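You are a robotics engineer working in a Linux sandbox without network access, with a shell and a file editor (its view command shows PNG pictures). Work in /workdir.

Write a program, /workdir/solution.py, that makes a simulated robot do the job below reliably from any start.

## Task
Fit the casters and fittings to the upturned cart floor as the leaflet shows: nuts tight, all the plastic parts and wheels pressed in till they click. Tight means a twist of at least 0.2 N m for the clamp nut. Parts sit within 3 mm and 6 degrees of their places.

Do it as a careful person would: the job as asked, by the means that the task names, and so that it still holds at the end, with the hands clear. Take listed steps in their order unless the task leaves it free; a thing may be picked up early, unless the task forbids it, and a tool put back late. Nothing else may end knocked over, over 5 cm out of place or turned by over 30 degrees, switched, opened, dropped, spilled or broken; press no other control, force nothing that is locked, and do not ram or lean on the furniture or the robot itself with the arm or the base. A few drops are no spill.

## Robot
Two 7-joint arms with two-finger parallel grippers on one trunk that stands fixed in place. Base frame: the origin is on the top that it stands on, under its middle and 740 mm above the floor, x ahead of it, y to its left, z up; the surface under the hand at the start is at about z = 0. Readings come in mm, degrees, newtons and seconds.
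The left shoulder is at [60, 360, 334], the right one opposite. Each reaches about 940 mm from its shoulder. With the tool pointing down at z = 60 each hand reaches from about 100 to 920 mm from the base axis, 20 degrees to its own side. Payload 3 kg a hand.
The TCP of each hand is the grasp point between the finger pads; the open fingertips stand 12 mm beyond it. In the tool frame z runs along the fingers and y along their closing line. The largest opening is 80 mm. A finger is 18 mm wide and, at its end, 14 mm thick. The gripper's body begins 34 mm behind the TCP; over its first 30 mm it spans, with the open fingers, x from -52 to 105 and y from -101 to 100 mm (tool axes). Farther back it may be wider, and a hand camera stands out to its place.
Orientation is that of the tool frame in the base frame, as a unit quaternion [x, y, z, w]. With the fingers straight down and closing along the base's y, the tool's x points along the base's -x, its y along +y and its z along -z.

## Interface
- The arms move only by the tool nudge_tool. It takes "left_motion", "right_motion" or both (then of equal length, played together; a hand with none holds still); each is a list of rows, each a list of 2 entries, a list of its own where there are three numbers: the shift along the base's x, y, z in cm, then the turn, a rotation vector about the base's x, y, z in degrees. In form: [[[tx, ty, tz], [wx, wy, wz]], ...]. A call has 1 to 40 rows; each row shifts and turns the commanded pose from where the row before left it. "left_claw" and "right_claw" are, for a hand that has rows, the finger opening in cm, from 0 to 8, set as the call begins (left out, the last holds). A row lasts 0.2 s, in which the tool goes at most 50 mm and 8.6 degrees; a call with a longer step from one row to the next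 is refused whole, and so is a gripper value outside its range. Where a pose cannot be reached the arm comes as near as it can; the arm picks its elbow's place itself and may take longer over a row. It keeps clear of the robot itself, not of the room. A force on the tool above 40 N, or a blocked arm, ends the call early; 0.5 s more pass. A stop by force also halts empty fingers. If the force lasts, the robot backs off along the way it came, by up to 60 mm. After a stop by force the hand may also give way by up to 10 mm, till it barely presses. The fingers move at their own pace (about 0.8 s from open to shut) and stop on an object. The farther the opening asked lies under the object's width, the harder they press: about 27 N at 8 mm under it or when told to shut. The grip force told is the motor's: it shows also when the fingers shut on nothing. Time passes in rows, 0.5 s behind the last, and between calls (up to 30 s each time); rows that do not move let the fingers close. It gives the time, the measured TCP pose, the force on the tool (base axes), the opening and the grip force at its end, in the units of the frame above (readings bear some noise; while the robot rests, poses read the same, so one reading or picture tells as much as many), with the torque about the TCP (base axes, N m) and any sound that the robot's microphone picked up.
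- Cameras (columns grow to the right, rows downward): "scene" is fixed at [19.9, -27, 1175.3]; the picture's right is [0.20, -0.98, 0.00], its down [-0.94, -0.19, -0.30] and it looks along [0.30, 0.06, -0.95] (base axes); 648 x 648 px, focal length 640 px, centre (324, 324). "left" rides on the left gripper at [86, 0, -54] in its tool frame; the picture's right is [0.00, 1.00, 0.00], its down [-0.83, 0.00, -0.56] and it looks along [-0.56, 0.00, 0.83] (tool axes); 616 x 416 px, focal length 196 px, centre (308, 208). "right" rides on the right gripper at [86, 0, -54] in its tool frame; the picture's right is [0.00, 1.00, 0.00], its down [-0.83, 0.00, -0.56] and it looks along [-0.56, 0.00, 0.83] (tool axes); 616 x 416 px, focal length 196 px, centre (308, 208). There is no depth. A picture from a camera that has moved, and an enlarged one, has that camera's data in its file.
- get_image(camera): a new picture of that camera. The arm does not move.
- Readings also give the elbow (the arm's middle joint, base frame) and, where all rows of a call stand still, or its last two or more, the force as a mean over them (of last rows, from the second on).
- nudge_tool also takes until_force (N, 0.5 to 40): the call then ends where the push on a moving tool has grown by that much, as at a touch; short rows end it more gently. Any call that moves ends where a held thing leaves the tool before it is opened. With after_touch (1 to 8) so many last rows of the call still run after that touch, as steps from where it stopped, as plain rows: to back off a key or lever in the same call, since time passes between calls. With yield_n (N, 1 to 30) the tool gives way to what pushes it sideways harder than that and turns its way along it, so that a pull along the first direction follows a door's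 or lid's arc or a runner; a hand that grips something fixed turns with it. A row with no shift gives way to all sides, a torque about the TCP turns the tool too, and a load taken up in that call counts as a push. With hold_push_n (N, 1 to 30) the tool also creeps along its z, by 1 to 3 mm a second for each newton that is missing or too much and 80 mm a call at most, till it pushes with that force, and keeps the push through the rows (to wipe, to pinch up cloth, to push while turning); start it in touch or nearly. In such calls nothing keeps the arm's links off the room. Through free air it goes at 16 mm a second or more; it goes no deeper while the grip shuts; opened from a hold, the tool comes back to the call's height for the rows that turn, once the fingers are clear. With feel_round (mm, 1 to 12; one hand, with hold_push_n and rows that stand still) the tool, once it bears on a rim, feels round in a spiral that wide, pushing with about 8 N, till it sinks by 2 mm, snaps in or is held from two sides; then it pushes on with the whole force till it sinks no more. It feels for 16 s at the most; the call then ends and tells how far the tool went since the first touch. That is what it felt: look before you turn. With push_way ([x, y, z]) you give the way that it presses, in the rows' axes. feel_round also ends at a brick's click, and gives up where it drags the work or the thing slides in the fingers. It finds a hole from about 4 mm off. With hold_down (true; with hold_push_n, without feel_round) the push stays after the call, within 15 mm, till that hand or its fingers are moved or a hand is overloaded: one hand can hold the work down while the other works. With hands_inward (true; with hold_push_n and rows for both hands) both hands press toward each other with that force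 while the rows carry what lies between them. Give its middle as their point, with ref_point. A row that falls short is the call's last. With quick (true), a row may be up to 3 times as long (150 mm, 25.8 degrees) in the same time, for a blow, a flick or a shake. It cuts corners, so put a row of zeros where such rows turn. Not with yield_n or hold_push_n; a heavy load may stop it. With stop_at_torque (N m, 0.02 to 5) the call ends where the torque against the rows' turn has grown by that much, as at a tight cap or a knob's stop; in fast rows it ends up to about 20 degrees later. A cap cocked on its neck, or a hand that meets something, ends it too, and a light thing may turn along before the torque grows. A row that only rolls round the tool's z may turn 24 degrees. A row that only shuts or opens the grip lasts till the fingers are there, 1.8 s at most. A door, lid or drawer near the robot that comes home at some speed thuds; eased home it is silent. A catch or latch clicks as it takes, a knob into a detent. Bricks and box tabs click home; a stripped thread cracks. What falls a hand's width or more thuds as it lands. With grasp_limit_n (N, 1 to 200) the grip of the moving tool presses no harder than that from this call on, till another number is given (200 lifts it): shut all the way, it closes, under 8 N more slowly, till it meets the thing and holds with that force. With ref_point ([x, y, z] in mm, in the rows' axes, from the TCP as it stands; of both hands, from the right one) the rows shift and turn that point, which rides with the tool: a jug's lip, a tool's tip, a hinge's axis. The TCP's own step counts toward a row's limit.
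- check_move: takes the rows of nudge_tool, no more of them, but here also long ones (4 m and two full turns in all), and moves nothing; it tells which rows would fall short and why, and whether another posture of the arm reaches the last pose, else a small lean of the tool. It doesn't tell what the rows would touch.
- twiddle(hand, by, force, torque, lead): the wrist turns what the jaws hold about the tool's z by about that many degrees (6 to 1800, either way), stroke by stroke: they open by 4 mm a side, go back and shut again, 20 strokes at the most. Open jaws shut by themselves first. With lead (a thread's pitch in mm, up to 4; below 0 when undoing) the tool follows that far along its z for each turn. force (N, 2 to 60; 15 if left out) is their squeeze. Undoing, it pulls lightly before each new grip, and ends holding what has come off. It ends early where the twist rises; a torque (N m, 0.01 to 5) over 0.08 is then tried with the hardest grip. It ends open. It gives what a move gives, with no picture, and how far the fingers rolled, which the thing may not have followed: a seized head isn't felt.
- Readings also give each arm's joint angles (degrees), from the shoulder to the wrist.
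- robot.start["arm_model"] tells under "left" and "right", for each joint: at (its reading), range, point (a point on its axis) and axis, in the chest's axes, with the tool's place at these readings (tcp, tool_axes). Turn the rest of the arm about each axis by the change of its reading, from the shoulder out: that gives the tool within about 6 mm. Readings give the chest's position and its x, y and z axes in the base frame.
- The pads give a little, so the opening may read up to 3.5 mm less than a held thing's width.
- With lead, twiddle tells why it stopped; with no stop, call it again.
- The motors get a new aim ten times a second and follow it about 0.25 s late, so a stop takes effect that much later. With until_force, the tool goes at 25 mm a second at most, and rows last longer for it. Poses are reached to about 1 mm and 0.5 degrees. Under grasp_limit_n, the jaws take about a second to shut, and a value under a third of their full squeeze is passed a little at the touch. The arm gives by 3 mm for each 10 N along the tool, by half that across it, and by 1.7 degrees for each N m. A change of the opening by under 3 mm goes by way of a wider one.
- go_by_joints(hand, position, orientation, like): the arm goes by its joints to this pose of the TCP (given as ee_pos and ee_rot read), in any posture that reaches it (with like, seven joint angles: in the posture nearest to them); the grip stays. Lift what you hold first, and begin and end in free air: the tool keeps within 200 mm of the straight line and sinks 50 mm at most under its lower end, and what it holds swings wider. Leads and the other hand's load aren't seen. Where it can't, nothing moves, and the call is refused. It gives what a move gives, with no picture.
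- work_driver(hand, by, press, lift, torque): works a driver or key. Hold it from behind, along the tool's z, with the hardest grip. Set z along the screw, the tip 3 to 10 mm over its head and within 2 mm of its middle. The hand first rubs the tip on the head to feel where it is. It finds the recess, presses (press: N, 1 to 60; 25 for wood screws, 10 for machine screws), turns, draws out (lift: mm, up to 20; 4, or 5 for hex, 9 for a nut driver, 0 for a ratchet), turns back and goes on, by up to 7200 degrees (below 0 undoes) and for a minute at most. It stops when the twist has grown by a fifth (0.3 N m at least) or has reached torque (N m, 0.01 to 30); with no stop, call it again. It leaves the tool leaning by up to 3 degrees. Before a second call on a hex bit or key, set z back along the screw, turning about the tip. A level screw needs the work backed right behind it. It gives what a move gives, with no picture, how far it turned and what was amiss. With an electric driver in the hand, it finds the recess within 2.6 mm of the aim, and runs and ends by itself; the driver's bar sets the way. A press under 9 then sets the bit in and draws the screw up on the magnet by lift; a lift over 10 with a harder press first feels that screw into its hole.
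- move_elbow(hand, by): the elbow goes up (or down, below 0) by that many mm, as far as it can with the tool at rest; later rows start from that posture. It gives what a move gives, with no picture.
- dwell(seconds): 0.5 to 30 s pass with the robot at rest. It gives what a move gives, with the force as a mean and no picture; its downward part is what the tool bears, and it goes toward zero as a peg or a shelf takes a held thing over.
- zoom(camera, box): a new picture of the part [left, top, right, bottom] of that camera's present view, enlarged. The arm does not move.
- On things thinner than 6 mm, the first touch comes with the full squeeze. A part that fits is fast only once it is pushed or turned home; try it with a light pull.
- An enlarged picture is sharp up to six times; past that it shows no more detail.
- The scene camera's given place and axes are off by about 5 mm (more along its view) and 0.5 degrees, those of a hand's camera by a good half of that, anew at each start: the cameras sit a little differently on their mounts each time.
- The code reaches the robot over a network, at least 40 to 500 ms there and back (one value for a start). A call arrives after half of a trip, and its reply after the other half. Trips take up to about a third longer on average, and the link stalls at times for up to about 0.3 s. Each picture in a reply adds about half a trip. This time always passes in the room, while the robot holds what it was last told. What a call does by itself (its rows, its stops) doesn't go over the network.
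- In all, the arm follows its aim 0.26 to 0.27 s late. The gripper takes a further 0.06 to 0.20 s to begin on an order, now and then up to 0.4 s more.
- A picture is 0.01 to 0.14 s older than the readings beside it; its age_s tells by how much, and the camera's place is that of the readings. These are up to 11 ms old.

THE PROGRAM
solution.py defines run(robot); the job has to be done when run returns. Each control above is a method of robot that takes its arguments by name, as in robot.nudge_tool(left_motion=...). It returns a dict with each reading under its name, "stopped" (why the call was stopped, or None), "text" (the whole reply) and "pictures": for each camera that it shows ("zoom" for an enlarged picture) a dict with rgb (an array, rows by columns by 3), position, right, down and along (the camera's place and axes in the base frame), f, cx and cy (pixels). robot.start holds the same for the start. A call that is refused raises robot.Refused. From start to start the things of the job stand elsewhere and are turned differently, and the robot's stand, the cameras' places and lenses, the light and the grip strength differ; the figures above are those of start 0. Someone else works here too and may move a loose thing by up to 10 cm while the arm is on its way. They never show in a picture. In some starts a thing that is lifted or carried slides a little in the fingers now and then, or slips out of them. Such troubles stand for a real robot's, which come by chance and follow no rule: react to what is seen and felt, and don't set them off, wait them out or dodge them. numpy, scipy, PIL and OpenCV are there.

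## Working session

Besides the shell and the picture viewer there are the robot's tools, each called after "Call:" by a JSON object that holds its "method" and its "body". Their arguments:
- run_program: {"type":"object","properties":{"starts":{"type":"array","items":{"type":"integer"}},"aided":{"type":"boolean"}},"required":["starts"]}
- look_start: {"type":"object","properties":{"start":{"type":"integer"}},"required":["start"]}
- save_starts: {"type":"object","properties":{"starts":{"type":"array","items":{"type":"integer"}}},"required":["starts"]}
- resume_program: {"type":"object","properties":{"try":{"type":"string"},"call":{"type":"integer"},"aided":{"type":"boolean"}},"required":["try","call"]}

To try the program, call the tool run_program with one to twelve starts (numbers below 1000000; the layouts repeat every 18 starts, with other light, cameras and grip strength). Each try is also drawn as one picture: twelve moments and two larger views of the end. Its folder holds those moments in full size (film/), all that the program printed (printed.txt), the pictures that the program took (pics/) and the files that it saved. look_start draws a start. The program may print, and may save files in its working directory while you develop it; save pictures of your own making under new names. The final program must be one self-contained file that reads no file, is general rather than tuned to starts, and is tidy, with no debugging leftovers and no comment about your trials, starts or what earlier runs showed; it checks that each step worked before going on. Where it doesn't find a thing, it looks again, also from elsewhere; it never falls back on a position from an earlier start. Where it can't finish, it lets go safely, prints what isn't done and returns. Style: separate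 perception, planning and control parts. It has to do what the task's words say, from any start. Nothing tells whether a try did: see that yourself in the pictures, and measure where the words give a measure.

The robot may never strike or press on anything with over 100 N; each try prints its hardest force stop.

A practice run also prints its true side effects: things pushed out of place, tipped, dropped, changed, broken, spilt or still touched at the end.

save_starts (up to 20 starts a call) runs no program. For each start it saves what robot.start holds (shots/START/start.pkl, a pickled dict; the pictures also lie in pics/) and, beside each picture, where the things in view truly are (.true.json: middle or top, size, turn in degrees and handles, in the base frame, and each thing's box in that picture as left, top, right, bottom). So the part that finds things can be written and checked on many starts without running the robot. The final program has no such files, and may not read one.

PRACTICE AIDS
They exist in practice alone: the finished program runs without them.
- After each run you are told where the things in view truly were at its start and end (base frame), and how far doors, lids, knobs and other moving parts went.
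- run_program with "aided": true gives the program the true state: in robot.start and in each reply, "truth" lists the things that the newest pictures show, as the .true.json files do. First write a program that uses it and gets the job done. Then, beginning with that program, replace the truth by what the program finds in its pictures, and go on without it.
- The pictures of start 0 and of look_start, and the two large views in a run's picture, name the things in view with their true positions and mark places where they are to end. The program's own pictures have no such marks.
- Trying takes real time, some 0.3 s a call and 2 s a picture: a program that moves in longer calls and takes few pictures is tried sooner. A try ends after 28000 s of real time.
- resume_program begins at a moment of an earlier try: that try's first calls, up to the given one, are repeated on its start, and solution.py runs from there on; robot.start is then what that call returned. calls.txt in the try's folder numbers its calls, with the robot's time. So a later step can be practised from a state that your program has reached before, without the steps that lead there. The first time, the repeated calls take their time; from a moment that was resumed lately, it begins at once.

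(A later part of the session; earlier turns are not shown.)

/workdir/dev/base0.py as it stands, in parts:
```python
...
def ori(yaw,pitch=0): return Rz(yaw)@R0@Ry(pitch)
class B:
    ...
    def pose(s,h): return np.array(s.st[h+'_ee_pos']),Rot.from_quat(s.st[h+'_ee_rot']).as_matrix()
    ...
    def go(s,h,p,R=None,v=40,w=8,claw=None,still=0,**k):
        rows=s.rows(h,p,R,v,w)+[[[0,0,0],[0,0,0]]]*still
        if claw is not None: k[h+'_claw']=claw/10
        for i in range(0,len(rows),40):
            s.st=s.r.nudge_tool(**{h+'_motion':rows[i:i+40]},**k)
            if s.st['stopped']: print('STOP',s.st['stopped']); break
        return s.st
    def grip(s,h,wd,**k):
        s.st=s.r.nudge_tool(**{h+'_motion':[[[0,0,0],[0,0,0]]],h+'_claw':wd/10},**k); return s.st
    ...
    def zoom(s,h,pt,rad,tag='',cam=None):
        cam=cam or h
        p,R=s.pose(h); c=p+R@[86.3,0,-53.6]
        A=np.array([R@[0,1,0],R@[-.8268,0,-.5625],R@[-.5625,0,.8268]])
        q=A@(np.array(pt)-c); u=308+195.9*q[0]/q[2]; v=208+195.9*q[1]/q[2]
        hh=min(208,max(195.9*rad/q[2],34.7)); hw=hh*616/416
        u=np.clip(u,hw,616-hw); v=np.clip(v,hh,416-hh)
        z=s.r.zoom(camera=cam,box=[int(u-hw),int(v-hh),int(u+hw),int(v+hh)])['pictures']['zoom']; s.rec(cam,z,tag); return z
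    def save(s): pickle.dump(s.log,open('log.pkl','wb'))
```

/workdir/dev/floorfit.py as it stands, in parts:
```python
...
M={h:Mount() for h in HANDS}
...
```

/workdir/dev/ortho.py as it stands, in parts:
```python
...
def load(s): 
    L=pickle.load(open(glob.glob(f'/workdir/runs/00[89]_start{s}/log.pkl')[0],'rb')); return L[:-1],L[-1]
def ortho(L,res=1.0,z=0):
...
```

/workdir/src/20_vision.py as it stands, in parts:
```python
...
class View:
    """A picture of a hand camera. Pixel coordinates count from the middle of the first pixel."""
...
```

```bash
cd /workdir && cat src/20_vision.py && cat dev/base0.py && cat dev/floorfit.py
```

```text
# ======================================================================================================
# Perception
# ======================================================================================================

CAMERA_IN_TOOL = np.array([[0.0, -0.8269, -0.5624, 85.8], [1.0, 0.0, 0.0, 0.0],
                           [0.0, -0.5624, 0.8269, -53.5], [0.0, 0.0, 0.0, 1.0]])


class Mount:
    """How a hand camera sits: its small offset from the place that its pictures give."""

    def __init__(self):
        self.error = np.zeros(7)

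    def correction(self):
        return shift(*self.error[:3]) @ turn(*self.error[3:6])

    def lens(self):
        return 1 + self.error[6] / 100


class View:
    """A picture of a hand camera. Pixel coordinates count from the middle of the first pixel."""

    def __init__(self, picture, mount, opening):
        self.rgb = np.ascontiguousarray(picture["rgb"])
        self.mount, self.opening = mount, opening
        self.given = np.eye(4)
        self.given[:3] = np.array([picture[key] for key in ("right", "down", "along", "position")]).T
        self.tool = self.given @ inv(CAMERA_IN_TOOL)
        self.given_f = picture["f"]
        self.centre = np.array([picture["cx"], picture["cy"]]) - 0.5
        self.size = np.array(self.rgb.shape[1::-1])
        self._slopes = {}

    @property
    def pose(self):
        return self.given @ self.mount.correction()

    @property
    def f(self):
        return self.given_f * self.mount.lens()

    def local(self, points):
        pose = self.pose
        return (points - pose[:3, 3]) @ pose[:3, :3]

    def project(self, points):
        local = self.local(points)
        return self.centre + self.f * local[..., :2] / np.maximum(local[..., 2:], 1.0)

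    def scale(self, point):
        """Pixels per mm at a point."""
        return self.f / max(self.local(point)[2], 1.0)

    def at_height(self, pixels, z):
        """Where the rays through the pixels reach the height z."""
        pose = self.pose
        rays = np.concatenate([(pixels - self.centre) / self.f, np.ones_like(pixels[..., :1])], axis=-1) @ pose[:3, :3].T
        return pose[:3, 3] + rays * (z - pose[2, 3]) / np.minimum(rays[..., 2:], -1e-3)

    def holds(self, pixels, border=0):
        return np.all((pixels >= border) & (pixels <= self.size - 1 - border), axis=-1)

    def hidden(self, points, triangles):
        """Which of the points lie behind one of the triangles."""
        eye = self.pose[:3, 3]
        a, b, c = np.moveaxis(triangles - eye, 1, 0)
        sides = np.stack([np.cross(b, c), np.cross(c, a), np.cross(a, b)])
        volume = np.sum(a * sides[0], axis=1)
        sides = (sides[:, volume < -1e-6] / volume[volume < -1e-6, None]).astype(np.float32)
        u, v, w = sides @ (points - eye).T.astype(np.float32)
        return np.any((u >= 0) & (v >= 0) & (w >= 0) & (u + v + w > 1.004), axis=0)

    def silhouette(self, triangles, grow=0):
        mask = np.zeros(self.rgb.shape[:2], np.uint8)
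        triangles = triangles[self.local(triangles)[..., 2].min(axis=1) > 5]
        for corners in np.clip(self.project(triangles) * 8, -1e5, 1e5).round().astype(np.int32):
            cv2.fillConvexPoly(mask, corners, 1, shift=3)
        return (cv2.dilate(mask, np.ones((2 * grow + 1,) * 2, np.uint8)) if grow else mask) > 0

    def slopes(self, blur):
        """The gradient of the three colours, scaled so that a step reads alike at every blur."""
        blur = max(0.7, round(blur * 2) / 2)
        if blur not in self._slopes:
            smooth = cv2.GaussianBlur(np.sqrt(self.rgb.astype(np.float32) + 8), (0, 0), blur)
            self._slopes[blur] = [cv2.Sobel(smooth, -1, dx, 1 - dx) * np.hypot(blur, 0.8) / 8 for dx in (1, 0)]
        return self._slopes[blur]

    def edge_strength(self, pixels, normals, blur):
        """0 to 1: how clearly an edge runs through each pixel, square to its normal."""
        pixels = pixels.astype(np.float32)
        gx, gy = (cv2.remap(slope, pixels, None, cv2.INTER_LINEAR) for slope in self.slopes(blur))
        across = norm(gx * normals[..., :1] + gy * normals[..., 1:], axis=-1)
        along = norm(gy * normals[..., :1] - gx * normals[..., 1:], axis=-1)
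        strength = np.maximum(across - along, 0)
        return strength / (strength + 0.3)


def visible_edges(view, shape, pose, screens=(), most=600):
    """The edge points of a shape that a view shows, with their tangents, in the shape's own frame."""
    rays = shape.points - apply(inv(pose), view.pose[:3, 3])
    first, second = np.sum(rays * shape.first, axis=1) < 0, np.sum(rays * shape.second, axis=1) < 0
    drawn = (first != second) | (shape.sharp & first)
    index = np.flatnonzero(drawn & view.holds(view.project(apply(pose, shape.points)), 3))
    if len(index) > most:
        index = index[np.linspace(0, len(index) - 1, most).astype(int)]
    triangles = np.concatenate([apply(pose, shape.triangles), hand_triangles(view), *screens])
    index = index[~view.hidden(apply(pose, shape.points[index]), triangles)]
    return shape.points[index], shape.tangents[index]


def hand_triangles(view):
    return np.concatenate([apply(view.tool, PALM)] + [
        apply(view.tool @ turn(z=angle) @ shift(y=view.opening / 2), FINGER.triangles) for angle in (0, 180)])


def edge_pixels(view, pose, points, tangents):
    pixels = view.project(apply(pose, points))
    direction = unit(view.project(apply(pose, points + 0.2 * tangents)) - pixels)
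    return pixels, direction[:, ::-1] * [-1, 1]


def match_edges(view, pixels, normals, reach):
    """For each model edge point, the way (pixels) along its normal to the picture's edge, and a weight."""
    offsets = np.linspace(-reach, reach, 21)
    strength = view.edge_strength(pixels[:, None] + offsets[:, None] * normals[:, None], normals[:, None], reach / 5)
    left, middle, right = strength[:, :-2], strength[:, 1:-1], strength[:, 2:]
    peaks = np.where((middle > left) & (middle >= right), middle, 0) * np.exp(-1.2 * (offsets[1:-1] / reach) ** 2)
    best = np.arange(len(pixels)), peaks.argmax(axis=1)
    fraction = (left[best] - right[best]) / np.minimum(2 * (left[best] + right[best] - 2 * middle[best]), -1e-6)
    return offsets[1:-1][best[1]] + np.clip(fraction, -0.5, 0.5) * reach / 10, np.where(peaks[best] > 0, middle[best], 0)


def align(views, edges, place, spread, reaches):
    """Finds the parameters x for which the model edges, at the pose place(x), lie on the pictures' edges.

    edges(view, pose) gives the edge points to use, spread the expected size of each parameter, and reaches
    the distances (mm) over which edges are sought, one for each round.
    """
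    x, spread = np.zeros(len(spread)), np.asarray(spread, float)
    for reach in reaches:
        pose, matches = place(x), []
        for view in views:
            points, tangents = edges(view, pose)
            if len(points) >= 8:
                pixels, normals = edge_pixels(view, pose, points, tangents)
                width = max(2.0, reach * view.scale(apply(pose, points.mean(axis=0))))
                way, weight = match_edges(view, pixels, normals, width)
                matches.append((view, points, normals / width, pixels + way[:, None] * normals, weight))
        if not matches:
            break

        def misses(values):
            at = place(values)
            return np.concatenate([np.sum((view.project(apply(at, points)) - found) * normals, axis=1)
                                   for view, points, normals, found, _ in matches])

        miss = misses(x)
        jacobian = np.stack([(misses(x + step) - miss) / 0.01 for step in np.eye(len(x)) * 0.01], axis=1)
        trust, step = np.concatenate([match[4] for match in matches]) ** 2, np.zeros(len(x))
        for tolerance in (0.8, 0.5, 0.3, 0.2, 0.2):
            weighted = jacobian.T * trust / (1 + ((miss + jacobian @ step) / tolerance) ** 2) ** 2
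            step = -np.linalg.solve(weighted @ jacobian + np.diag(spread ** -2), weighted @ miss + x / spread ** 2)
        x = x + step
    place(x)
    return x


import numpy as np, time, pickle
from scipy.spatial.transform import Rotation as Rot
R0=np.diag([-1.,1,-1])
def Rz(a): return Rot.from_euler('z',a,degrees=True).as_matrix()
def Ry(a): return Rot.from_euler('y',a,degrees=True).as_matrix()
def Rx(a): return Rot.from_euler('x',a,degrees=True).as_matrix()
def ori(yaw,pitch=0): return Rz(yaw)@R0@Ry(pitch)
class B:
    def __init__(s,robot):
        s.r=robot; s.st=robot.start; s.log=[]
        if 'left_ee_pos' not in s.st: s.st=robot.dwell(seconds=0.5)
    def pose(s,h): return np.array(s.st[h+'_ee_pos']),Rot.from_quat(s.st[h+'_ee_rot']).as_matrix()
    def rows(s,h,p,R=None,v=40,w=8):
        p0,Ra=s.pose(h)
        if R is None: R=Ra
        d=np.array(p,float)-p0; rv=Rot.from_matrix(R@Ra.T).as_rotvec(degrees=True)
        n=int(max(1,np.ceil(np.linalg.norm(d)/v),np.ceil(np.linalg.norm(rv)/w)))
        return [[(d/n/10).tolist(),(rv/n).tolist()]]*n
    def go(s,h,p,R=None,v=40,w=8,claw=None,still=0,**k):
        rows=s.rows(h,p,R,v,w)+[[[0,0,0],[0,0,0]]]*still
        if claw is not None: k[h+'_claw']=claw/10
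        for i in range(0,len(rows),40):
            s.st=s.r.nudge_tool(**{h+'_motion':rows[i:i+40]},**k)
            if s.st['stopped']: print('STOP',s.st['stopped']); break
        return s.st
    def grip(s,h,wd,**k):
        s.st=s.r.nudge_tool(**{h+'_motion':[[[0,0,0],[0,0,0]]],h+'_claw':wd/10},**k); return s.st
    def say(s,h,tag=''):
        st=s.st
        print(tag,st['time_s'],st[h+'_ee_pos'],st[h+'_ee_rot'],'F',st[h+'_contact_force'],'M',st[h+'_moment'],'w',st[h+'_gripper_width'],st[h+'_gripper_force'],st['stopped'],{k:v for k,v in st.items() if not k.startswith(('left','right','chest','time_s','text','truth','pictures','stopped','arm_model'))})
    def pic(s,cam,tag=''):
        p=s.r.get_image(camera=cam)['pictures'][cam]; s.rec(cam,p,tag); return p
    def rec(s,cam,p,tag):
        s.log.append(dict(p,cam=cam,tag=tag,pose={h:s.pose(h) for h in('left','right')},width={h:s.st[h+'_gripper_width'] for h in('left','right')}))
    def zoom(s,h,pt,rad,tag='',cam=None):
        cam=cam or h
        p,R=s.pose(h); c=p+R@[86.3,0,-53.6]
        A=np.array([R@[0,1,0],R@[-.8268,0,-.5625],R@[-.5625,0,.8268]])
        q=A@(np.array(pt)-c); u=308+195.9*q[0]/q[2]; v=208+195.9*q[1]/q[2]
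        hh=min(208,max(195.9*rad/q[2],34.7)); hw=hh*616/416
        u=np.clip(u,hw,616-hw); v=np.clip(v,hh,416-hh)
        z=s.r.zoom(camera=cam,box=[int(u-hw),int(v-hh),int(u+hw),int(v+hh)])['pictures']['zoom']; s.rec(cam,z,tag); return z
    def save(s): pickle.dump(s.log,open('log.pkl','wb'))
import pickle,sys
exec(open('src/00_geometry.py').read())
FINGER = Shape(box((-9, 9), (0, 14.4), (-5.3, 12.4)), hull([(x * w, y, z) for x in (-1, 1) for w, y, z in ((9, 9.5, -5), (9, 15, -5), (10.5, 17, -25), (10.5, 26, -25))]), box((-10.5, 10.5), (13, 26), (-36, -25)), spacing=1.0)
PALM = box((-22, 22), (-101, 101), (-90, -34))
exec(open('src/20_vision.py').read())
from scipy.optimize import least_squares
np.set_printoptions(precision=3,suppress=True,linewidth=200)
L=pickle.load(open('runs/007_start2/log.pkl','rb')); X2=pickle.load(open('dev/mount2.pkl','rb'))
M={h:Mount() for h in HANDS}
for h,x in zip(HANDS,X2): M[h].error[:6]=np.r_[x[:3],np.degrees(x[3:])]
V=[View(p,M[p['cam']],p['width'][p['cam']]) for p in L if p['tag'].startswith('floor')]
names='z R sx sxb sy sh sr dx cy cl cw by br lx0 lx1 ly0 ly1 x0 x1 yy rh'.split()
P0=np.array([19,44.7,74,74,54,16,3,-117.5,35.5,11.2,3,119,4.7,-123.5,-111.5,60,104,-135,108,141,32])
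def model(P):
    z,R,sx,sxb,sy,sh,sr,dx,cy,cl,cw,by,br,lx0,lx1,ly0,ly1,x0,x1,yy,rh=P
    loops=[circle(R,z,sides=48),rectangle((lx0,lx1),(ly0,ly1),z),rectangle((x0,x1),(-yy,yy),rh)]
    for s in(-1,1): loops+=[circle(br,z,dx,s*by),rectangle((dx-cw,dx+cw),(s*cy-cl,s*cy+cl),z)]
    out=[]
    for k,l in enumerate(loops):
        n=[3,20,60,1,8,1,8][k]
        for a,b in zip(l,np.roll(l,-1,0)):
            for i in range(n): out.append(np.r_[a+(b-a)*(i+.5)/n,unit(b-a)])
    return np.array(out)
def studs(P,v,pose):
    z,R,sx,sxb,sy,sh,sr=P[:7]; e=apply(inv(pose),v.pose[:3,3]); out=[]
    for x in(-sx,sxb):
        for y in(-sy,sy):
            d=unit((np.array([x,y,0])-e)*[1,1,0]); n=np.cross(d,UP)
            for s in(-1,1):
                for t in np.linspace(.1,.9,6): out.append(np.r_[np.array([x,y,z+t*sh])+s*sr*n,UP])
            for a in np.linspace(-1,1,7):
                r=d*np.cos(a)+n*np.sin(a); out.append(np.r_[np.array([x,y,z+sh])+(sr-.3)*r,np.cross(r,UP)]); out.append(np.r_[np.array([x,y,z])-sr*r,np.cross(r,UP)])
    return np.array(out)
def unpack(x):
    for h,k in zip(HANDS,(0,7)): M[h].error=x[k:k+7].copy()
    return shift(x[14],x[15])@turn(z=x[16]),x[17:]
for FREEF in (0,1):
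  x=np.r_[M['left'].error,M['right'].error,427.5,96,0,P0]
  for reach in (6,5,4,3,3,2.5,2,2):
    pose,P=unpack(x); ms=[]
    for v in V:
        E=np.r_[model(P),studs(P,v,pose)]; px,n=edge_pixels(v,pose,E[:,:3],E[:,3:]); ok=v.holds(px,4)&~v.hidden(apply(pose,E[:,:3]),hand_triangles(v))
        w,s=match_edges(v,px,n,reach); ms.append((v,n,px+w[:,None]*n,s*ok))
    def res(y):
        pose,P=unpack(y); m=model(P)
        return np.r_[np.concatenate([np.sum((v.project(apply(pose,np.r_[m,studs(P,v,pose)][:,:3]))-f)*n,1)*s for v,n,f,s in ms]),y[[6,13]]*(0 if FREEF else 100)]
    r=res(x); J=np.stack([(res(x+d)-r)/.01 for d in np.eye(len(x))*.01],1); st=np.zeros(len(x))
    for i in range(8):
        W=J.T/(1+((r+J@st)/(reach*.1))**2); W[:,-2:]=J.T[:,-2:]; st=-np.linalg.solve(W@J+1e-3*np.eye(len(x)),W@r)
    x=x+st
  r=res(x); print('med',np.median(abs(r[r!=0]))); print(x[:7],x[7:14],x[14:17]); print(dict(zip(names,x[17:].round(2).tolist())))
  if not FREEF: pickle.dump(x,open('dev/floor2.pkl','wb'))
ims=[]
pose,P=unpack(x)
for v in (V[1],V[4]):
    im=cv2.resize(v.rgb,None,fx=1.5,fy=1.5,interpolation=cv2.INTER_CUBIC); E=np.r_[model(P),studs(P,v,pose)]
    for p in (v.project(apply(pose,E[:,:3]))+.5)*1.5:
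        if 0<p[0]<im.shape[1] and 0<p[1]<im.shape[0]: im[int(p[1]),int(p[0])]=(0,255,0)
    ims.append(im)
cv2.imwrite('view/a.png',np.hstack(ims)[...,::-1])
```

View /workdir/start0/pics/000_scene.png

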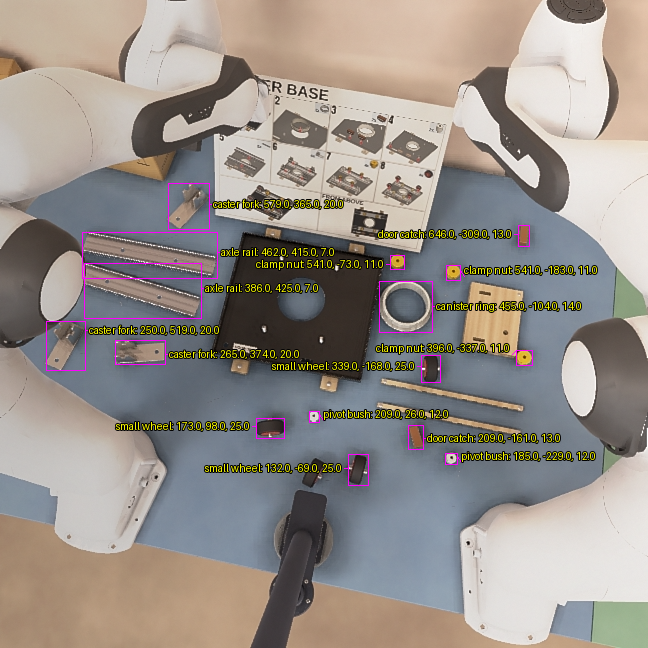

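View /workdir/view/a.png

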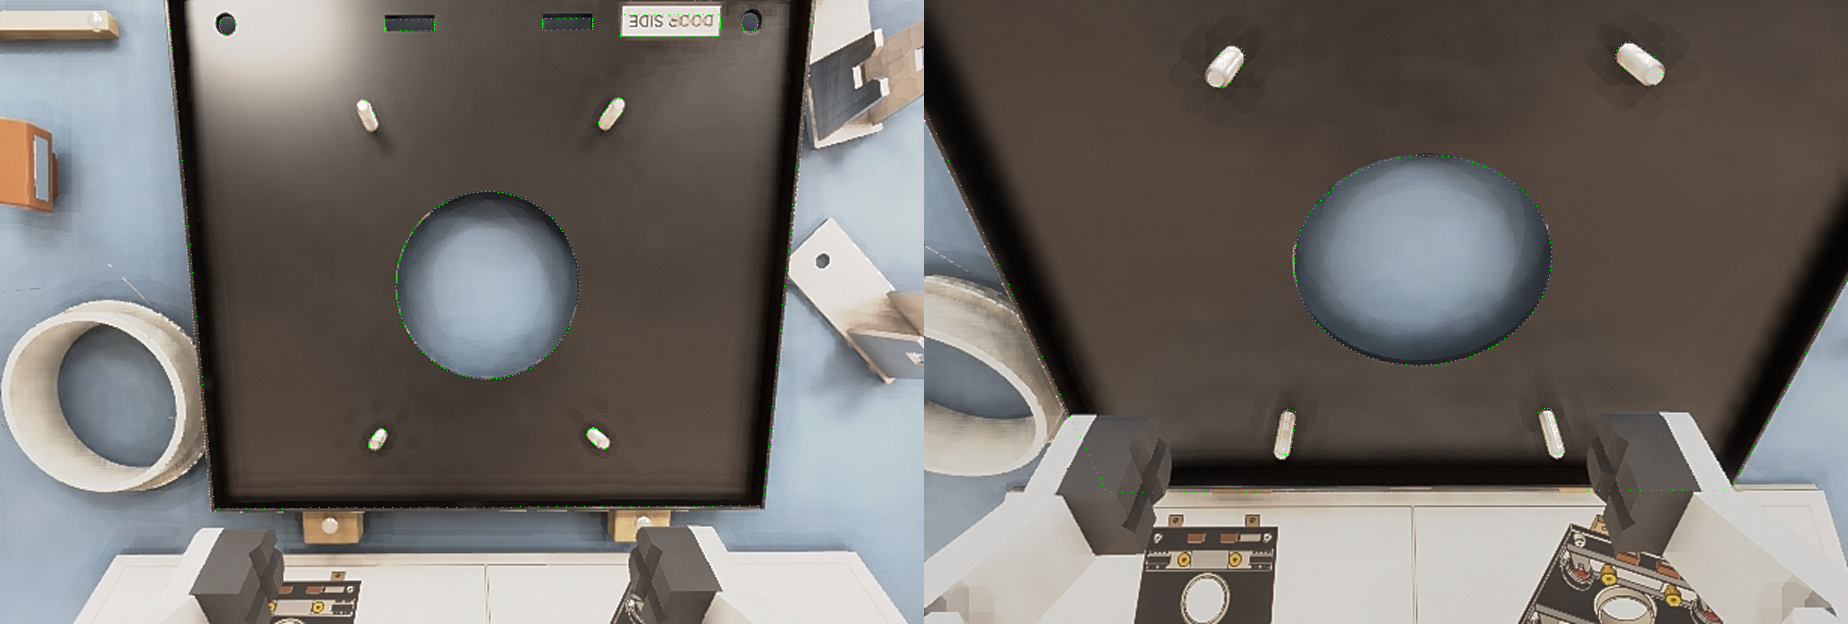

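```bash
cd /workdir && ls view runs/007_start2 runs/007_start2/pics | head -100; cat dev/ortho.py; cat dev/meas.py; cat tile.py; cat lst.py
```

```text
runs/007_start2:
calls.txt
film
film.png
log.pkl
pics
printed.txt
solution.py

runs/007_start2/pics:
000_left.json
000_left.png
000_right.json
000_right.png
000_scene.json
000_scene.png
005_zoom.json
005_zoom.png
007_zoom.json
007_zoom.png
010_zoom.json
010_zoom.png
012_zoom.json
012_zoom.png
015_zoom.json
015_zoom.png
016_right.json
016_right.png
021_zoom.json
021_zoom.png
024_zoom.json
024_zoom.png
026_zoom.json
026_zoom.png
029_zoom.json
029_zoom.png
031_zoom.json
031_zoom.png
033_left.json
033_left.png
039_zoom.json
039_zoom.png
040_zoom.json
040_zoom.png
043_zoom.json
043_zoom.png
044_zoom.json
044_zoom.png
051_zoom.json
051_zoom.png
054_zoom.json
054_zoom.png
056_zoom.json
056_zoom.png
069_zoom.json
069_zoom.png
071_zoom.json
071_zoom.png
084_zoom.json
084_zoom.png
086_zoom.json
086_zoom.png
098_zoom.json
098_zoom.png
100_zoom.json
100_zoom.png
103_zoom.json
103_zoom.png
115_zoom.json
115_zoom.png
117_zoom.json
117_zoom.png
128_zoom.json
128_zoom.png
131_zoom.json
131_zoom.png
133_zoom.json
133_zoom.png

view:
a.png
b.png
m0.png
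m1.png
m2.png
import pickle,glob,sys,numpy as np,cv2
def load(s): 
    L=pickle.load(open(glob.glob(f'/workdir/runs/00[89]_start{s}/log.pkl')[0],'rb')); return L[:-1],L[-1]
def ortho(L,res=1.0,z=0):
    xs=np.arange(800,-20,-res); ys=np.arange(760,-760,-res); X,Y=np.meshgrid(xs,ys,indexing='ij'); P=np.stack([X,Y,0*X+z],-1)
    best=np.full(X.shape,1e9); out=np.zeros(X.shape+(3,),np.uint8)
    for p in L:
        q=(P-p['position'])@np.array([p['right'],p['down'],p['along']]).T
        u=p['cx']+p['f']*q[...,0]/q[...,2]-.5; v=p['cy']+p['f']*q[...,1]/q[...,2]-.5
        ok=(q[...,2]>0)&(u>0)&(u<615)&(v>0)&(v<355)&~((v>255)&(abs(abs(u-308)-140)<75))
        d=np.hypot(X-p['position'][0],Y-p['position'][1]); m=ok&(d<best); best[m]=d[m]
        out[m]=cv2.remap(p['rgb'],u.astype('f4'),v.astype('f4'),cv2.INTER_CUBIC)[m]
    return out
if __name__=='__main__':
    S=[int(a) for a in sys.argv[1:]]; ims=[]
    for s in S:
        L,T=load(s); o=ortho(L,1.6); cv2.putText(o,str(s),(10,30),0,1,(255,0,0),2); ims.append(o)
    cv2.imwrite('/workdir/view/a.png',np.vstack([np.hstack(ims[i:i+2]) for i in range(0,len(ims),2)])[...,::-1])
import pickle,numpy as np,cv2
from scipy.spatial.transform import Rotation as Rot
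X2=pickle.load(open('/workdir/dev/mount2.pkl','rb'))
def cam(p):
    x=X2[int(p['cam']=='right')]; A=np.array([p['right'],p['down'],p['along']]).T
    return p['position']+A@x[:3],A@Rot.from_rotvec(x[3:6]).as_matrix()
def rect(p,o,eu,ev,ur,vr,res,step=10):
    c,A=cam(p); us=np.arange(ur[0],ur[1],res); vs=np.arange(vr[1],vr[0],-res); U,V=np.meshgrid(us,vs)
    P=np.array(o)+U[...,None]*np.array(eu)+V[...,None]*np.array(ev); q=(P-c)@A
    u=p['cx']+p['f']*q[...,0]/q[...,2]-.5; v=p['cy']+p['f']*q[...,1]/q[...,2]-.5
    im=cv2.remap(p['rgb'],u.astype('f4'),v.astype('f4'),cv2.INTER_CUBIC)
    g=im.copy()
    for a in range(int(np.ceil(ur[0]/step))*step,ur[1],step):
        x=int(round((a-ur[0])/res)); cv2.line(g,(x,0),(x,g.shape[0]),(0,255,0),1); cv2.putText(im,str(a),(x+1,10),0,.33,(255,0,0)); cv2.putText(g,str(a),(x+1,10),0,.33,(255,0,0))
    for a in range(int(np.ceil(vr[0]/step))*step,vr[1],step):
        y=int(round((vr[1]-a)/res)); cv2.line(g,(0,y),(g.shape[1],y),(0,255,0),1); cv2.putText(im,str(a),(0,y-1),0,.33,(255,0,0)); cv2.putText(g,str(a),(0,y-1),0,.33,(255,0,0))
    return cv2.addWeighted(im,.75,g,.25,0)
def save(ims,cols,name='a'):
    h=max(i.shape[0] for i in ims); w=max(i.shape[1] for i in ims); rows=-(-len(ims)//cols)
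    M=np.zeros((h*rows,w*cols,3),np.uint8)
    for k,i in enumerate(ims): M[h*(k//cols):h*(k//cols)+i.shape[0],w*(k%cols):w*(k%cols)+i.shape[1]]=i
    cv2.imwrite(f'/workdir/view/{name}.png',M[...,::-1])
if __name__=='__main__':
    L=pickle.load(open('runs/007_start2/log.pkl','rb'))
    fl=[p for p in L if p['tag']=='floor']
    # floor height by photo-consistency of the label
    for z in range(16,34,2):
        ims=[rect(fl[i],[0,0,z],[0,-1,0],[1,0,0],(-200,-130),(310,350),.3,1000)[20:,30:].astype(float).mean(2) for i in (1,2,3,6)]
        print(z,np.corrcoef([i.ravel() for i in ims]).mean())
    ims=[]
    for tag,rad in (('catch',30),('bush',30),('nut',30),('wheel',30),('ring',30)):
        for p in L:
            if p['tag']==tag:
                t,R=p['pose']['right']
                ims.append(rect(p,t+([-43.5,0,0] if tag=='ring' else [0,0,0]),[1,0,0],[0,0,1],(-26,26) if tag!='ring' else (10,62),(-50,5),.11,5))
    save(ims,4)
import sys
from PIL import Image, ImageDraw
out=sys.argv[1]; cols=int(sys.argv[2]); fs=sys.argv[3:]
ims=[Image.open(f).convert('RGB') for f in fs]
w=max(i.width for i in ims); h=max(i.height for i in ims)
rows=(len(ims)+cols-1)//cols
M=Image.new('RGB',(w*cols,h*rows))
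for k,(i,f) in enumerate(zip(ims,fs)):
    ImageDraw.Draw(i).text((3,3),f.split('/')[-1],fill=(255,0,0))
    M.paste(i,(w*(k%cols),h*(k//cols)))
M.save(out)
import json
for s in range(18):
    T={}
    for c in ('scene','left','right'):
        d=json.load(open(f'shots/{s}/pics/000_{c}.true.json'))
        for k in d:
            if k not in('time_s','things'): print('KEY',k,d[k])
        for t in d['things']:
            T[(t['name'],tuple(t['centre']))]=t
    print(s,len(T),'; '.join(f"{t['name'].split()[-1]} {int(t['centre'][0])},{int(t['centre'][1])},{int(t['centre'][2])} y{int(t['yaw'])}"+(f" TILT{t['tilt']}" if t['tilt'] else '') for k,t in sorted(T.items())))
```

```bash
cd /workdir && python tile.py view/a.png 3 runs/007_start2/pics/{005_zoom,007_zoom,010_zoom,012_zoom,015_zoom,016_right,021_zoom,024_zoom,026_zoom}.png
```

```text
(no output)
```

View /workdir/view/a.png

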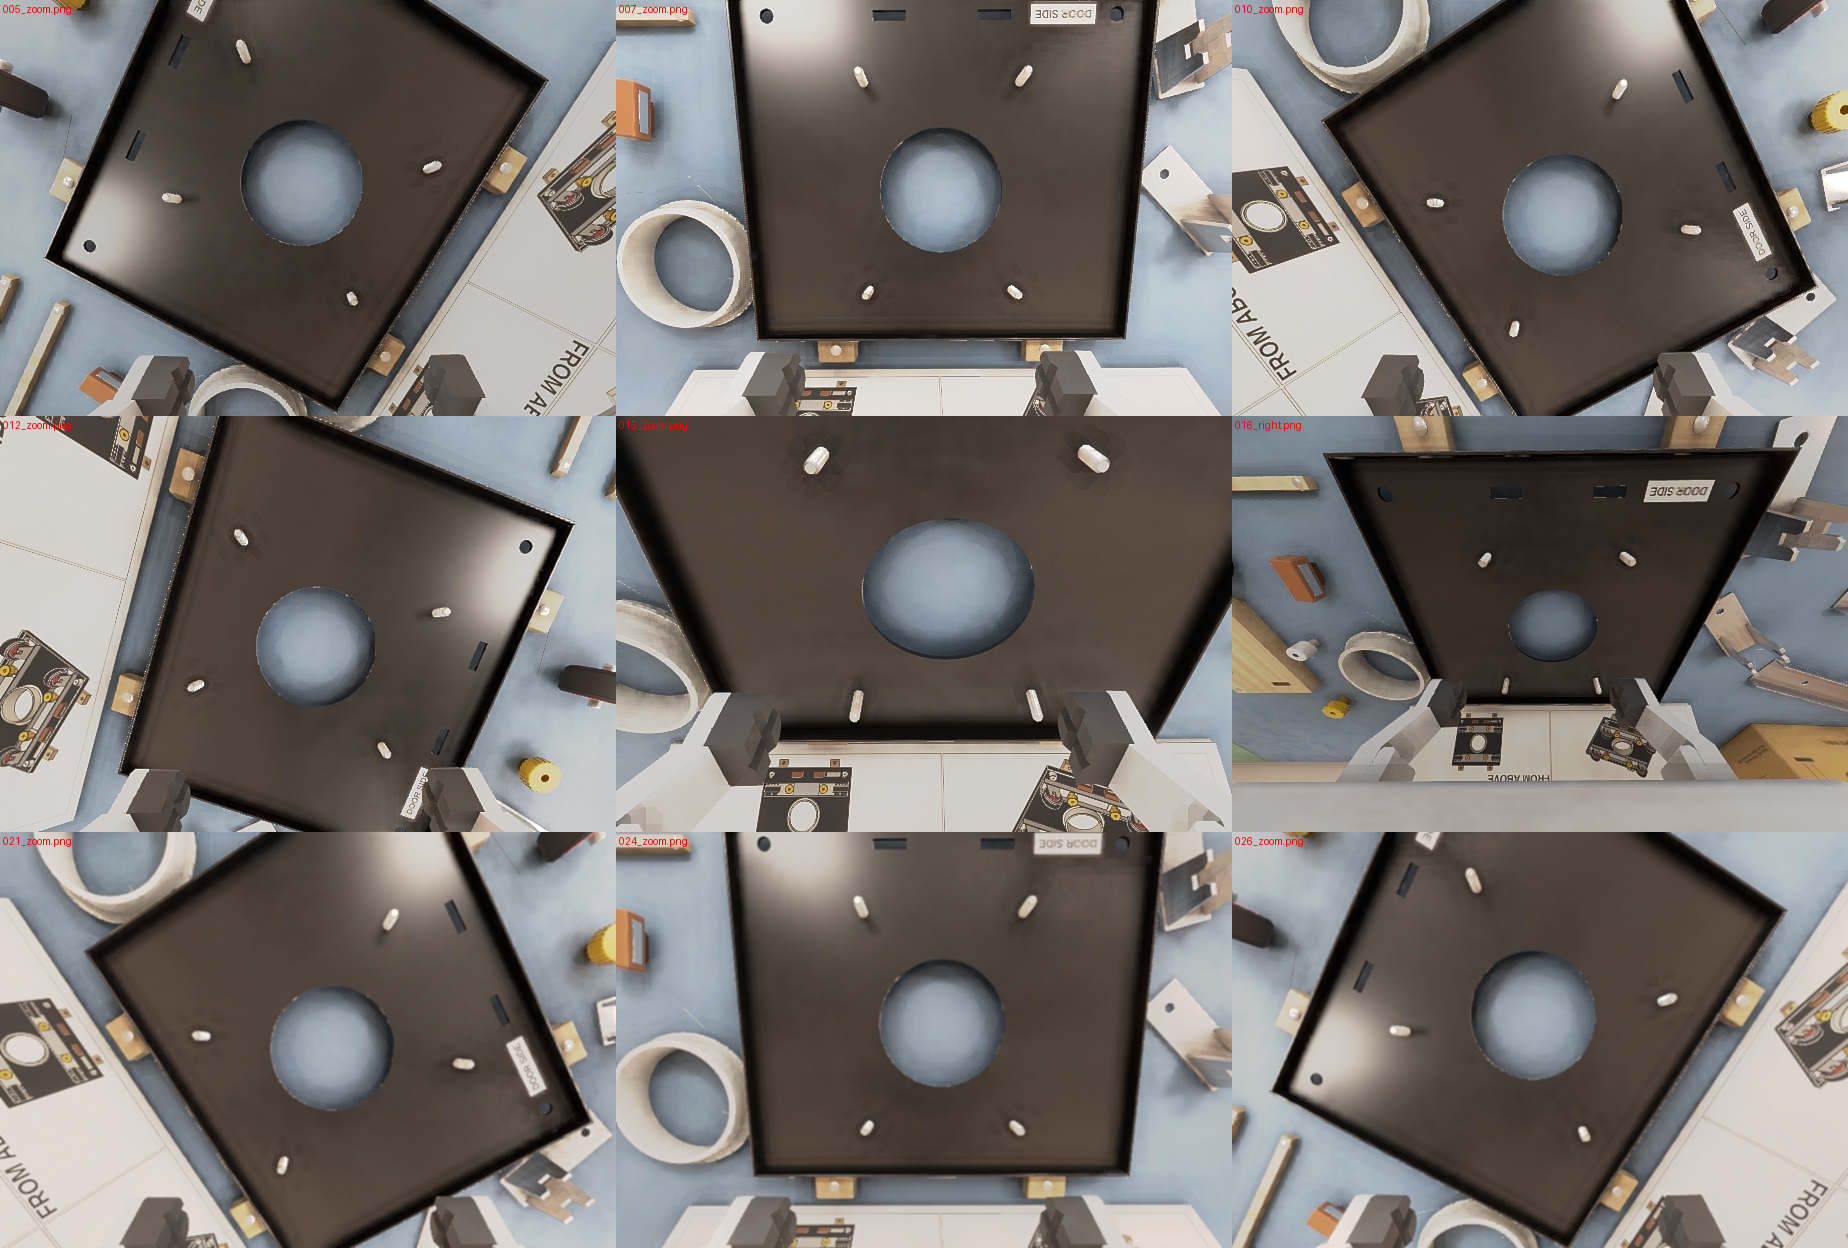

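```bash
cd /workdir && python - <<'E'
s=open('dev/floorfit.py').read()
s=s.replace("names='z R","L8=pickle.load(open('runs/008_start2/log.pkl','rb'))[:-1]\nV+=[View(p,M[p['cam']],80) for p in L8 if np.hypot(p['position'][0]-427,p['position'][1]-96)<300]\nprint(len(V),[v.f for v in V])\nnames='z R")
s=s.replace("for FREEF in (0,1)","for FREEF in (0,)")
open('dev/floorfit.py','w').write(s)
E
time python dev/floorfit.py; cat runs/007_start2/pics/016_right.json; cat runs/007_start2/pics/015_zoom.json; cat dev/e5.py
```

```text
16 [np.float64(313.4), np.float64(314.6), np.float64(313.4), np.float64(316.7), np.float64(380.7), np.float64(195.9), np.float64(312.2), np.float64(314.6), np.float64(314.2), np.float64(314.6), np.float64(379.0), np.float64(195.9), np.float64(195.9), np.float64(195.9), np.float64(195.9), np.float64(195.9)]
med 0.2768075332343024
[ 1.729 -1.136  0.968  0.064 -0.152  0.115 -0.001] [ 1.56   0.475 -4.884  0.053 -0.105  0.297  0.   ] [427.492  95.994  -0.006]
{'z': 16.9, 'R': 45.54, 'sx': 75.81, 'sxb': 74.75, 'sy': 55.17, 'sh': 18.95, 'sr': 3.2, 'dx': -118.87, 'cy': 36.13, 'cl': 11.46, 'cw': 3.31, 'by': 120.45, 'br': 4.68, 'lx0': -125.41, 'lx1': -112.43, 'ly0': 60.76, 'ly1': 106.07, 'x0': -138.08, 'x1': 110.63, 'yy': 140.72, 'rh': 26.65}
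{"position": [310.4, 82.7, 176.5], "right": [0.0035, 1.0, -0.0052], "down": [0.8282, 0.0, 0.5605], "along": [0.5605, -0.0064, -0.8282], "f": 195.9, "cx": 308.0, "cy": 208.0, "age_s": 0.046}{"position": [310.4, 82.7, 176.5], "right": [0.0036, 1.0, -0.0052], "down": [0.8282, -0.0001, 0.5605], "along": [0.5605, -0.0064, -0.8282], "f": 380.7, "cx": 307.0, "cy": 169.1, "age_s": 0.019}def both(b,pl,Rl,pr,Rr):
    a=b.rows('left',pl,Rl); c=b.rows('right',pr,Rr); n=max(len(a),len(c))
    f=lambda r:[[(np.array(r[0][0])*len(r)/n).tolist(),(np.array(r[0][1])*len(r)/n).tolist()]]*n+[[[0,0,0],[0,0,0]]]
    b.st=b.r.nudge_tool(left_motion=f(a),right_motion=f(c))
    if b.st['stopped'] or 'reach' in b.st['text']: print(b.st['text'])
def run(robot):
    b=B(robot); t0=time.time(); truth={}
    def pic(h):
        r=robot.get_image(camera=h); b.rec(h,r['pictures'][h],'survey')
        for t in r.get('truth',[]): truth[(t['name'],tuple(t['centre']))]=t
    pl,pr=b.pose('left')[0],b.pose('right')[0]
    both(b,[470,pl[1],max(pl[2],290)],ori(0),[470,pr[1],max(pr[2],290)],ori(0))
    R=ori(0,30)
    for (x,yl,yr,z) in ((380,450,-170,250),(560,450,-170,270),(560,150,-490,270),(380,150,-490,250)):
        both(b,[x,yl,z],R,[x,yr,z],R); pic('left'); pic('right')
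    b.log.append(list(truth.values())); b.save(); print('real',time.time()-t0,len(truth))
real	0m19.321s
user	0m19.649s
sys	0m0.549s
```

```bash
cd /workdir && python lst.py | sed -n 3p; python - <<'E'
import sys; sys.path.insert(0,'dev')
import ortho,cv2,numpy as np
L,T=ortho.load(2)
for t in sorted(T,key=lambda t:t['name']): print(t['name'],t['centre'],t['yaw'],t['size'])
o=ortho.ortho(L,1.0)
for x in range(0,800,100): cv2.putText(o,str(x),(0,800-x),0,.4,(255,0,0)); o[min(800-x,819),::4]=(255,0,0)
for y in range(-700,701,100): cv2.putText(o,str(y),(760-y,10),0,.4,(255,0,0)); o[::4,760-y]=(255,0,0)
cv2.imwrite('view/a.png',o[...,::-1])
E
```

```text
2 16 rail 391,520,7 y-90; rail 547,497,7 y-109; ring 483,-98,14 y-91; fork 195,193,20 y-102; fork 240,428,20 y106; fork 311,266,20 y-75; fork 435,293,20 y-44; nut 158,-5,11 y60; nut 221,131,11 y-58; nut 359,-294,11 y88; nut 567,-212,11 y-2; catch 279,-424,13 y81; catch 370,-125,13 y-8; bush 338,-404,12 y-143; bush 453,-183,12 y11; wheel 141,-150,25 y10
axle rail [391.0, 520.0, 7.0] -90.0 [268.0, 40.0, 14.0]
axle rail [547.0, 497.0, 7.0] -109.0 [268.0, 40.0, 14.0]
canister ring [483.0, -98.0, 14.0] -91.0 [102.0, 102.0, 28.0]
caster fork [195.0, 193.0, 20.0] -102.0 [34.0, 90.0, 40.0]
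caster fork [311.0, 266.0, 20.0] -75.0 [34.0, 90.0, 40.0]
caster fork [435.0, 293.0, 20.0] -44.0 [34.0, 90.0, 40.0]
caster fork [240.0, 428.0, 20.0] 106.0 [34.0, 90.0, 40.0]
clamp nut [158.0, -5.0, 11.0] 60.0 [26.0, 26.0, 22.0]
clamp nut [221.0, 131.0, 11.0] -58.0 [26.0, 26.0, 22.0]
clamp nut [359.0, -294.0, 11.0] 88.0 [26.0, 26.0, 22.0]
clamp nut [567.0, -212.0, 11.0] -2.0 [26.0, 26.0, 22.0]
door catch [370.0, -125.0, 13.0] -8.0 [38.0, 16.0, 25.0]
door catch [279.0, -424.0, 13.0] 81.0 [38.0, 16.0, 25.0]
pivot bush [453.0, -183.0, 12.0] 11.0 [18.0, 18.0, 24.0]
pivot bush [338.0, -404.0, 12.0] -143.0 [18.0, 18.0, 24.0]
small wheel [141.0, -150.0, 25.0] 10.0 [34.0, 49.0, 49.0]
```

View /workdir/view/a.png

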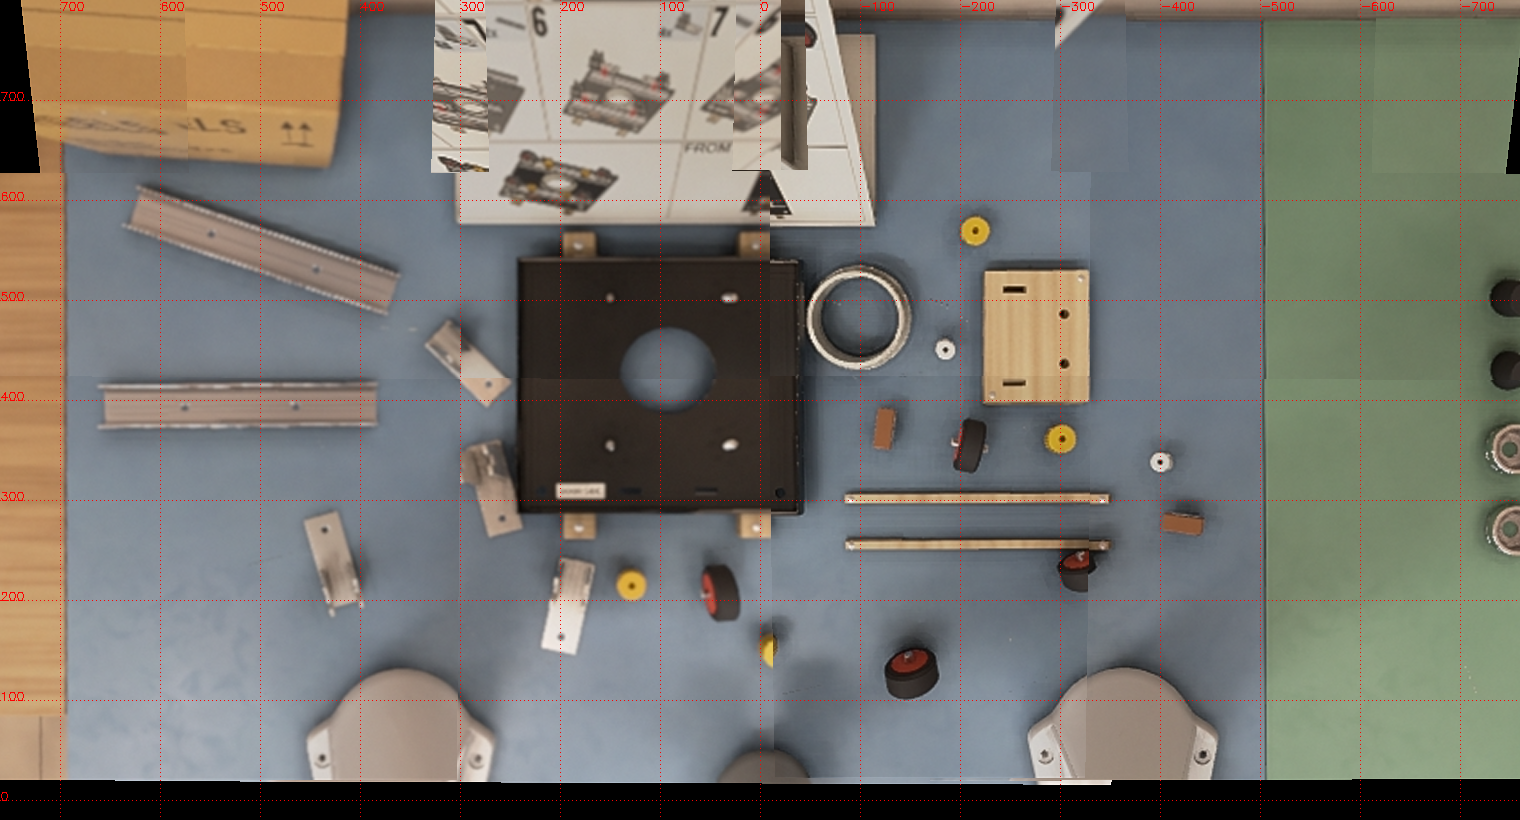

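```bash
cd /workdir && cat > dev/e6.py <<'E'
def run(robot):
    b=B(robot); F=np.array([427.5,96,18])
    def view(h,pt,yaw,pitch,dist,rad,tag):
        R=ori(yaw,pitch); cam=np.array(pt)-dist*(R@[-.5625,0,.8268]); p=cam-R@[85.8,0,-53.5]
        b.go(h,p,R,still=2); b.zoom(h,pt,rad,tag)
    def touch(h,p,d,L,tag,R=ori(0),clear=70):
        q=b.pose(h)[0]
        b.go(h,[p[0],p[1],max(clear,p[2])],R); b.go(h,p,R,still=1); b.go(h,p,R,still=2)
        f0=np.array(b.st[h+'_contact_force'])
        b.go(h,np.array(p)+np.array(d)*L,R,v=1.0,until_force=3)
        b.st=robot.dwell(seconds=.5); print(tag,b.st[h+'_ee_pos'],b.st[h+'_ee_rot'],(np.array(b.st[h+'_contact_force'])-f0).round(1))
        b.go(h,p,R); b.go(h,[p[0],p[1],max(clear,p[2])],R)
    b.go('left',[400,560,300],ori(0))
    for h,s in (('right',1),('left',-1)):
        b.go(h,[450,b.pose(h)[0][1],290],ori(0))
        view(h,F,0,30,400,150,'floor'); view(h,F,s*60,30,220,140,'floor'); view(h,F,s*130,30,220,140,'floor');view(h,F+[-20,0,0],s*130,0,220,140,'floor')
        view(h,F,-s*40,10,220,140,'floor')
        view(h,F+[-100,80,0],0,20,130,70,'floor'); view(h,F+[-100,-80,0],0,20,130,70,'floor'); view(h,F+[-40,0,0],0,-10,200,120,'floor'); view(h,F+[-60,0,0],0,55,150,120,'floor')
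        b.go(h,F+[0,0,90],ori(0),still=2)
        for w in (80,40,0):
            b.grip(h,w); b.st=robot.dwell(seconds=1); p,R=b.pose(h); print('w',w,b.st[h+'_gripper_width'])
            b.zoom(h,p,20+w*.35,'finger')
        touch(h,F+[-75,0,22],[0,0,-1],20,'floor front'); touch(h,F+[75,0,22],[0,0,-1],20,'floor back')
        touch(h,F+[-75,55,40],[0,0,-1],20,'stud top')
        touch(h,F+[-75-16,55,20],[1,0,0],12,'stud +x'); touch(h,F+[-75+16,55,20],[-1,0,0],12,'stud -x')
        touch(h,F+[-75,55-22,20],[0,1,0],12,'stud +y'); touch(h,F+[-75,55+22,20],[0,-1,0],12,'stud -y')
        if h=='right':
            touch(h,F+[-137,0,34],[0,0,-1],24,'rim door'); touch(h,F+[0,-140,34],[0,0,-1],24,'rim side'); touch(h,F+[109,0,34],[0,0,-1],24,'rim back')
            b.go(h,[450,0,120]); b.go(h,[460,-270,120])
            touch(h,[460,-270,45],[0,0,-1],25,'block'); touch(h,[303,-150,40],[0,0,-1],30,'strip'); touch(h,[400,-420,20],[0,0,-1],15,'table')
            b.go(h,[400,-420,250]); b.go(h,[400,-560,300],claw=80)
    b.save()
E
cat dev/base0.py dev/e6.py > solution.py
```

```text
(no output)
```

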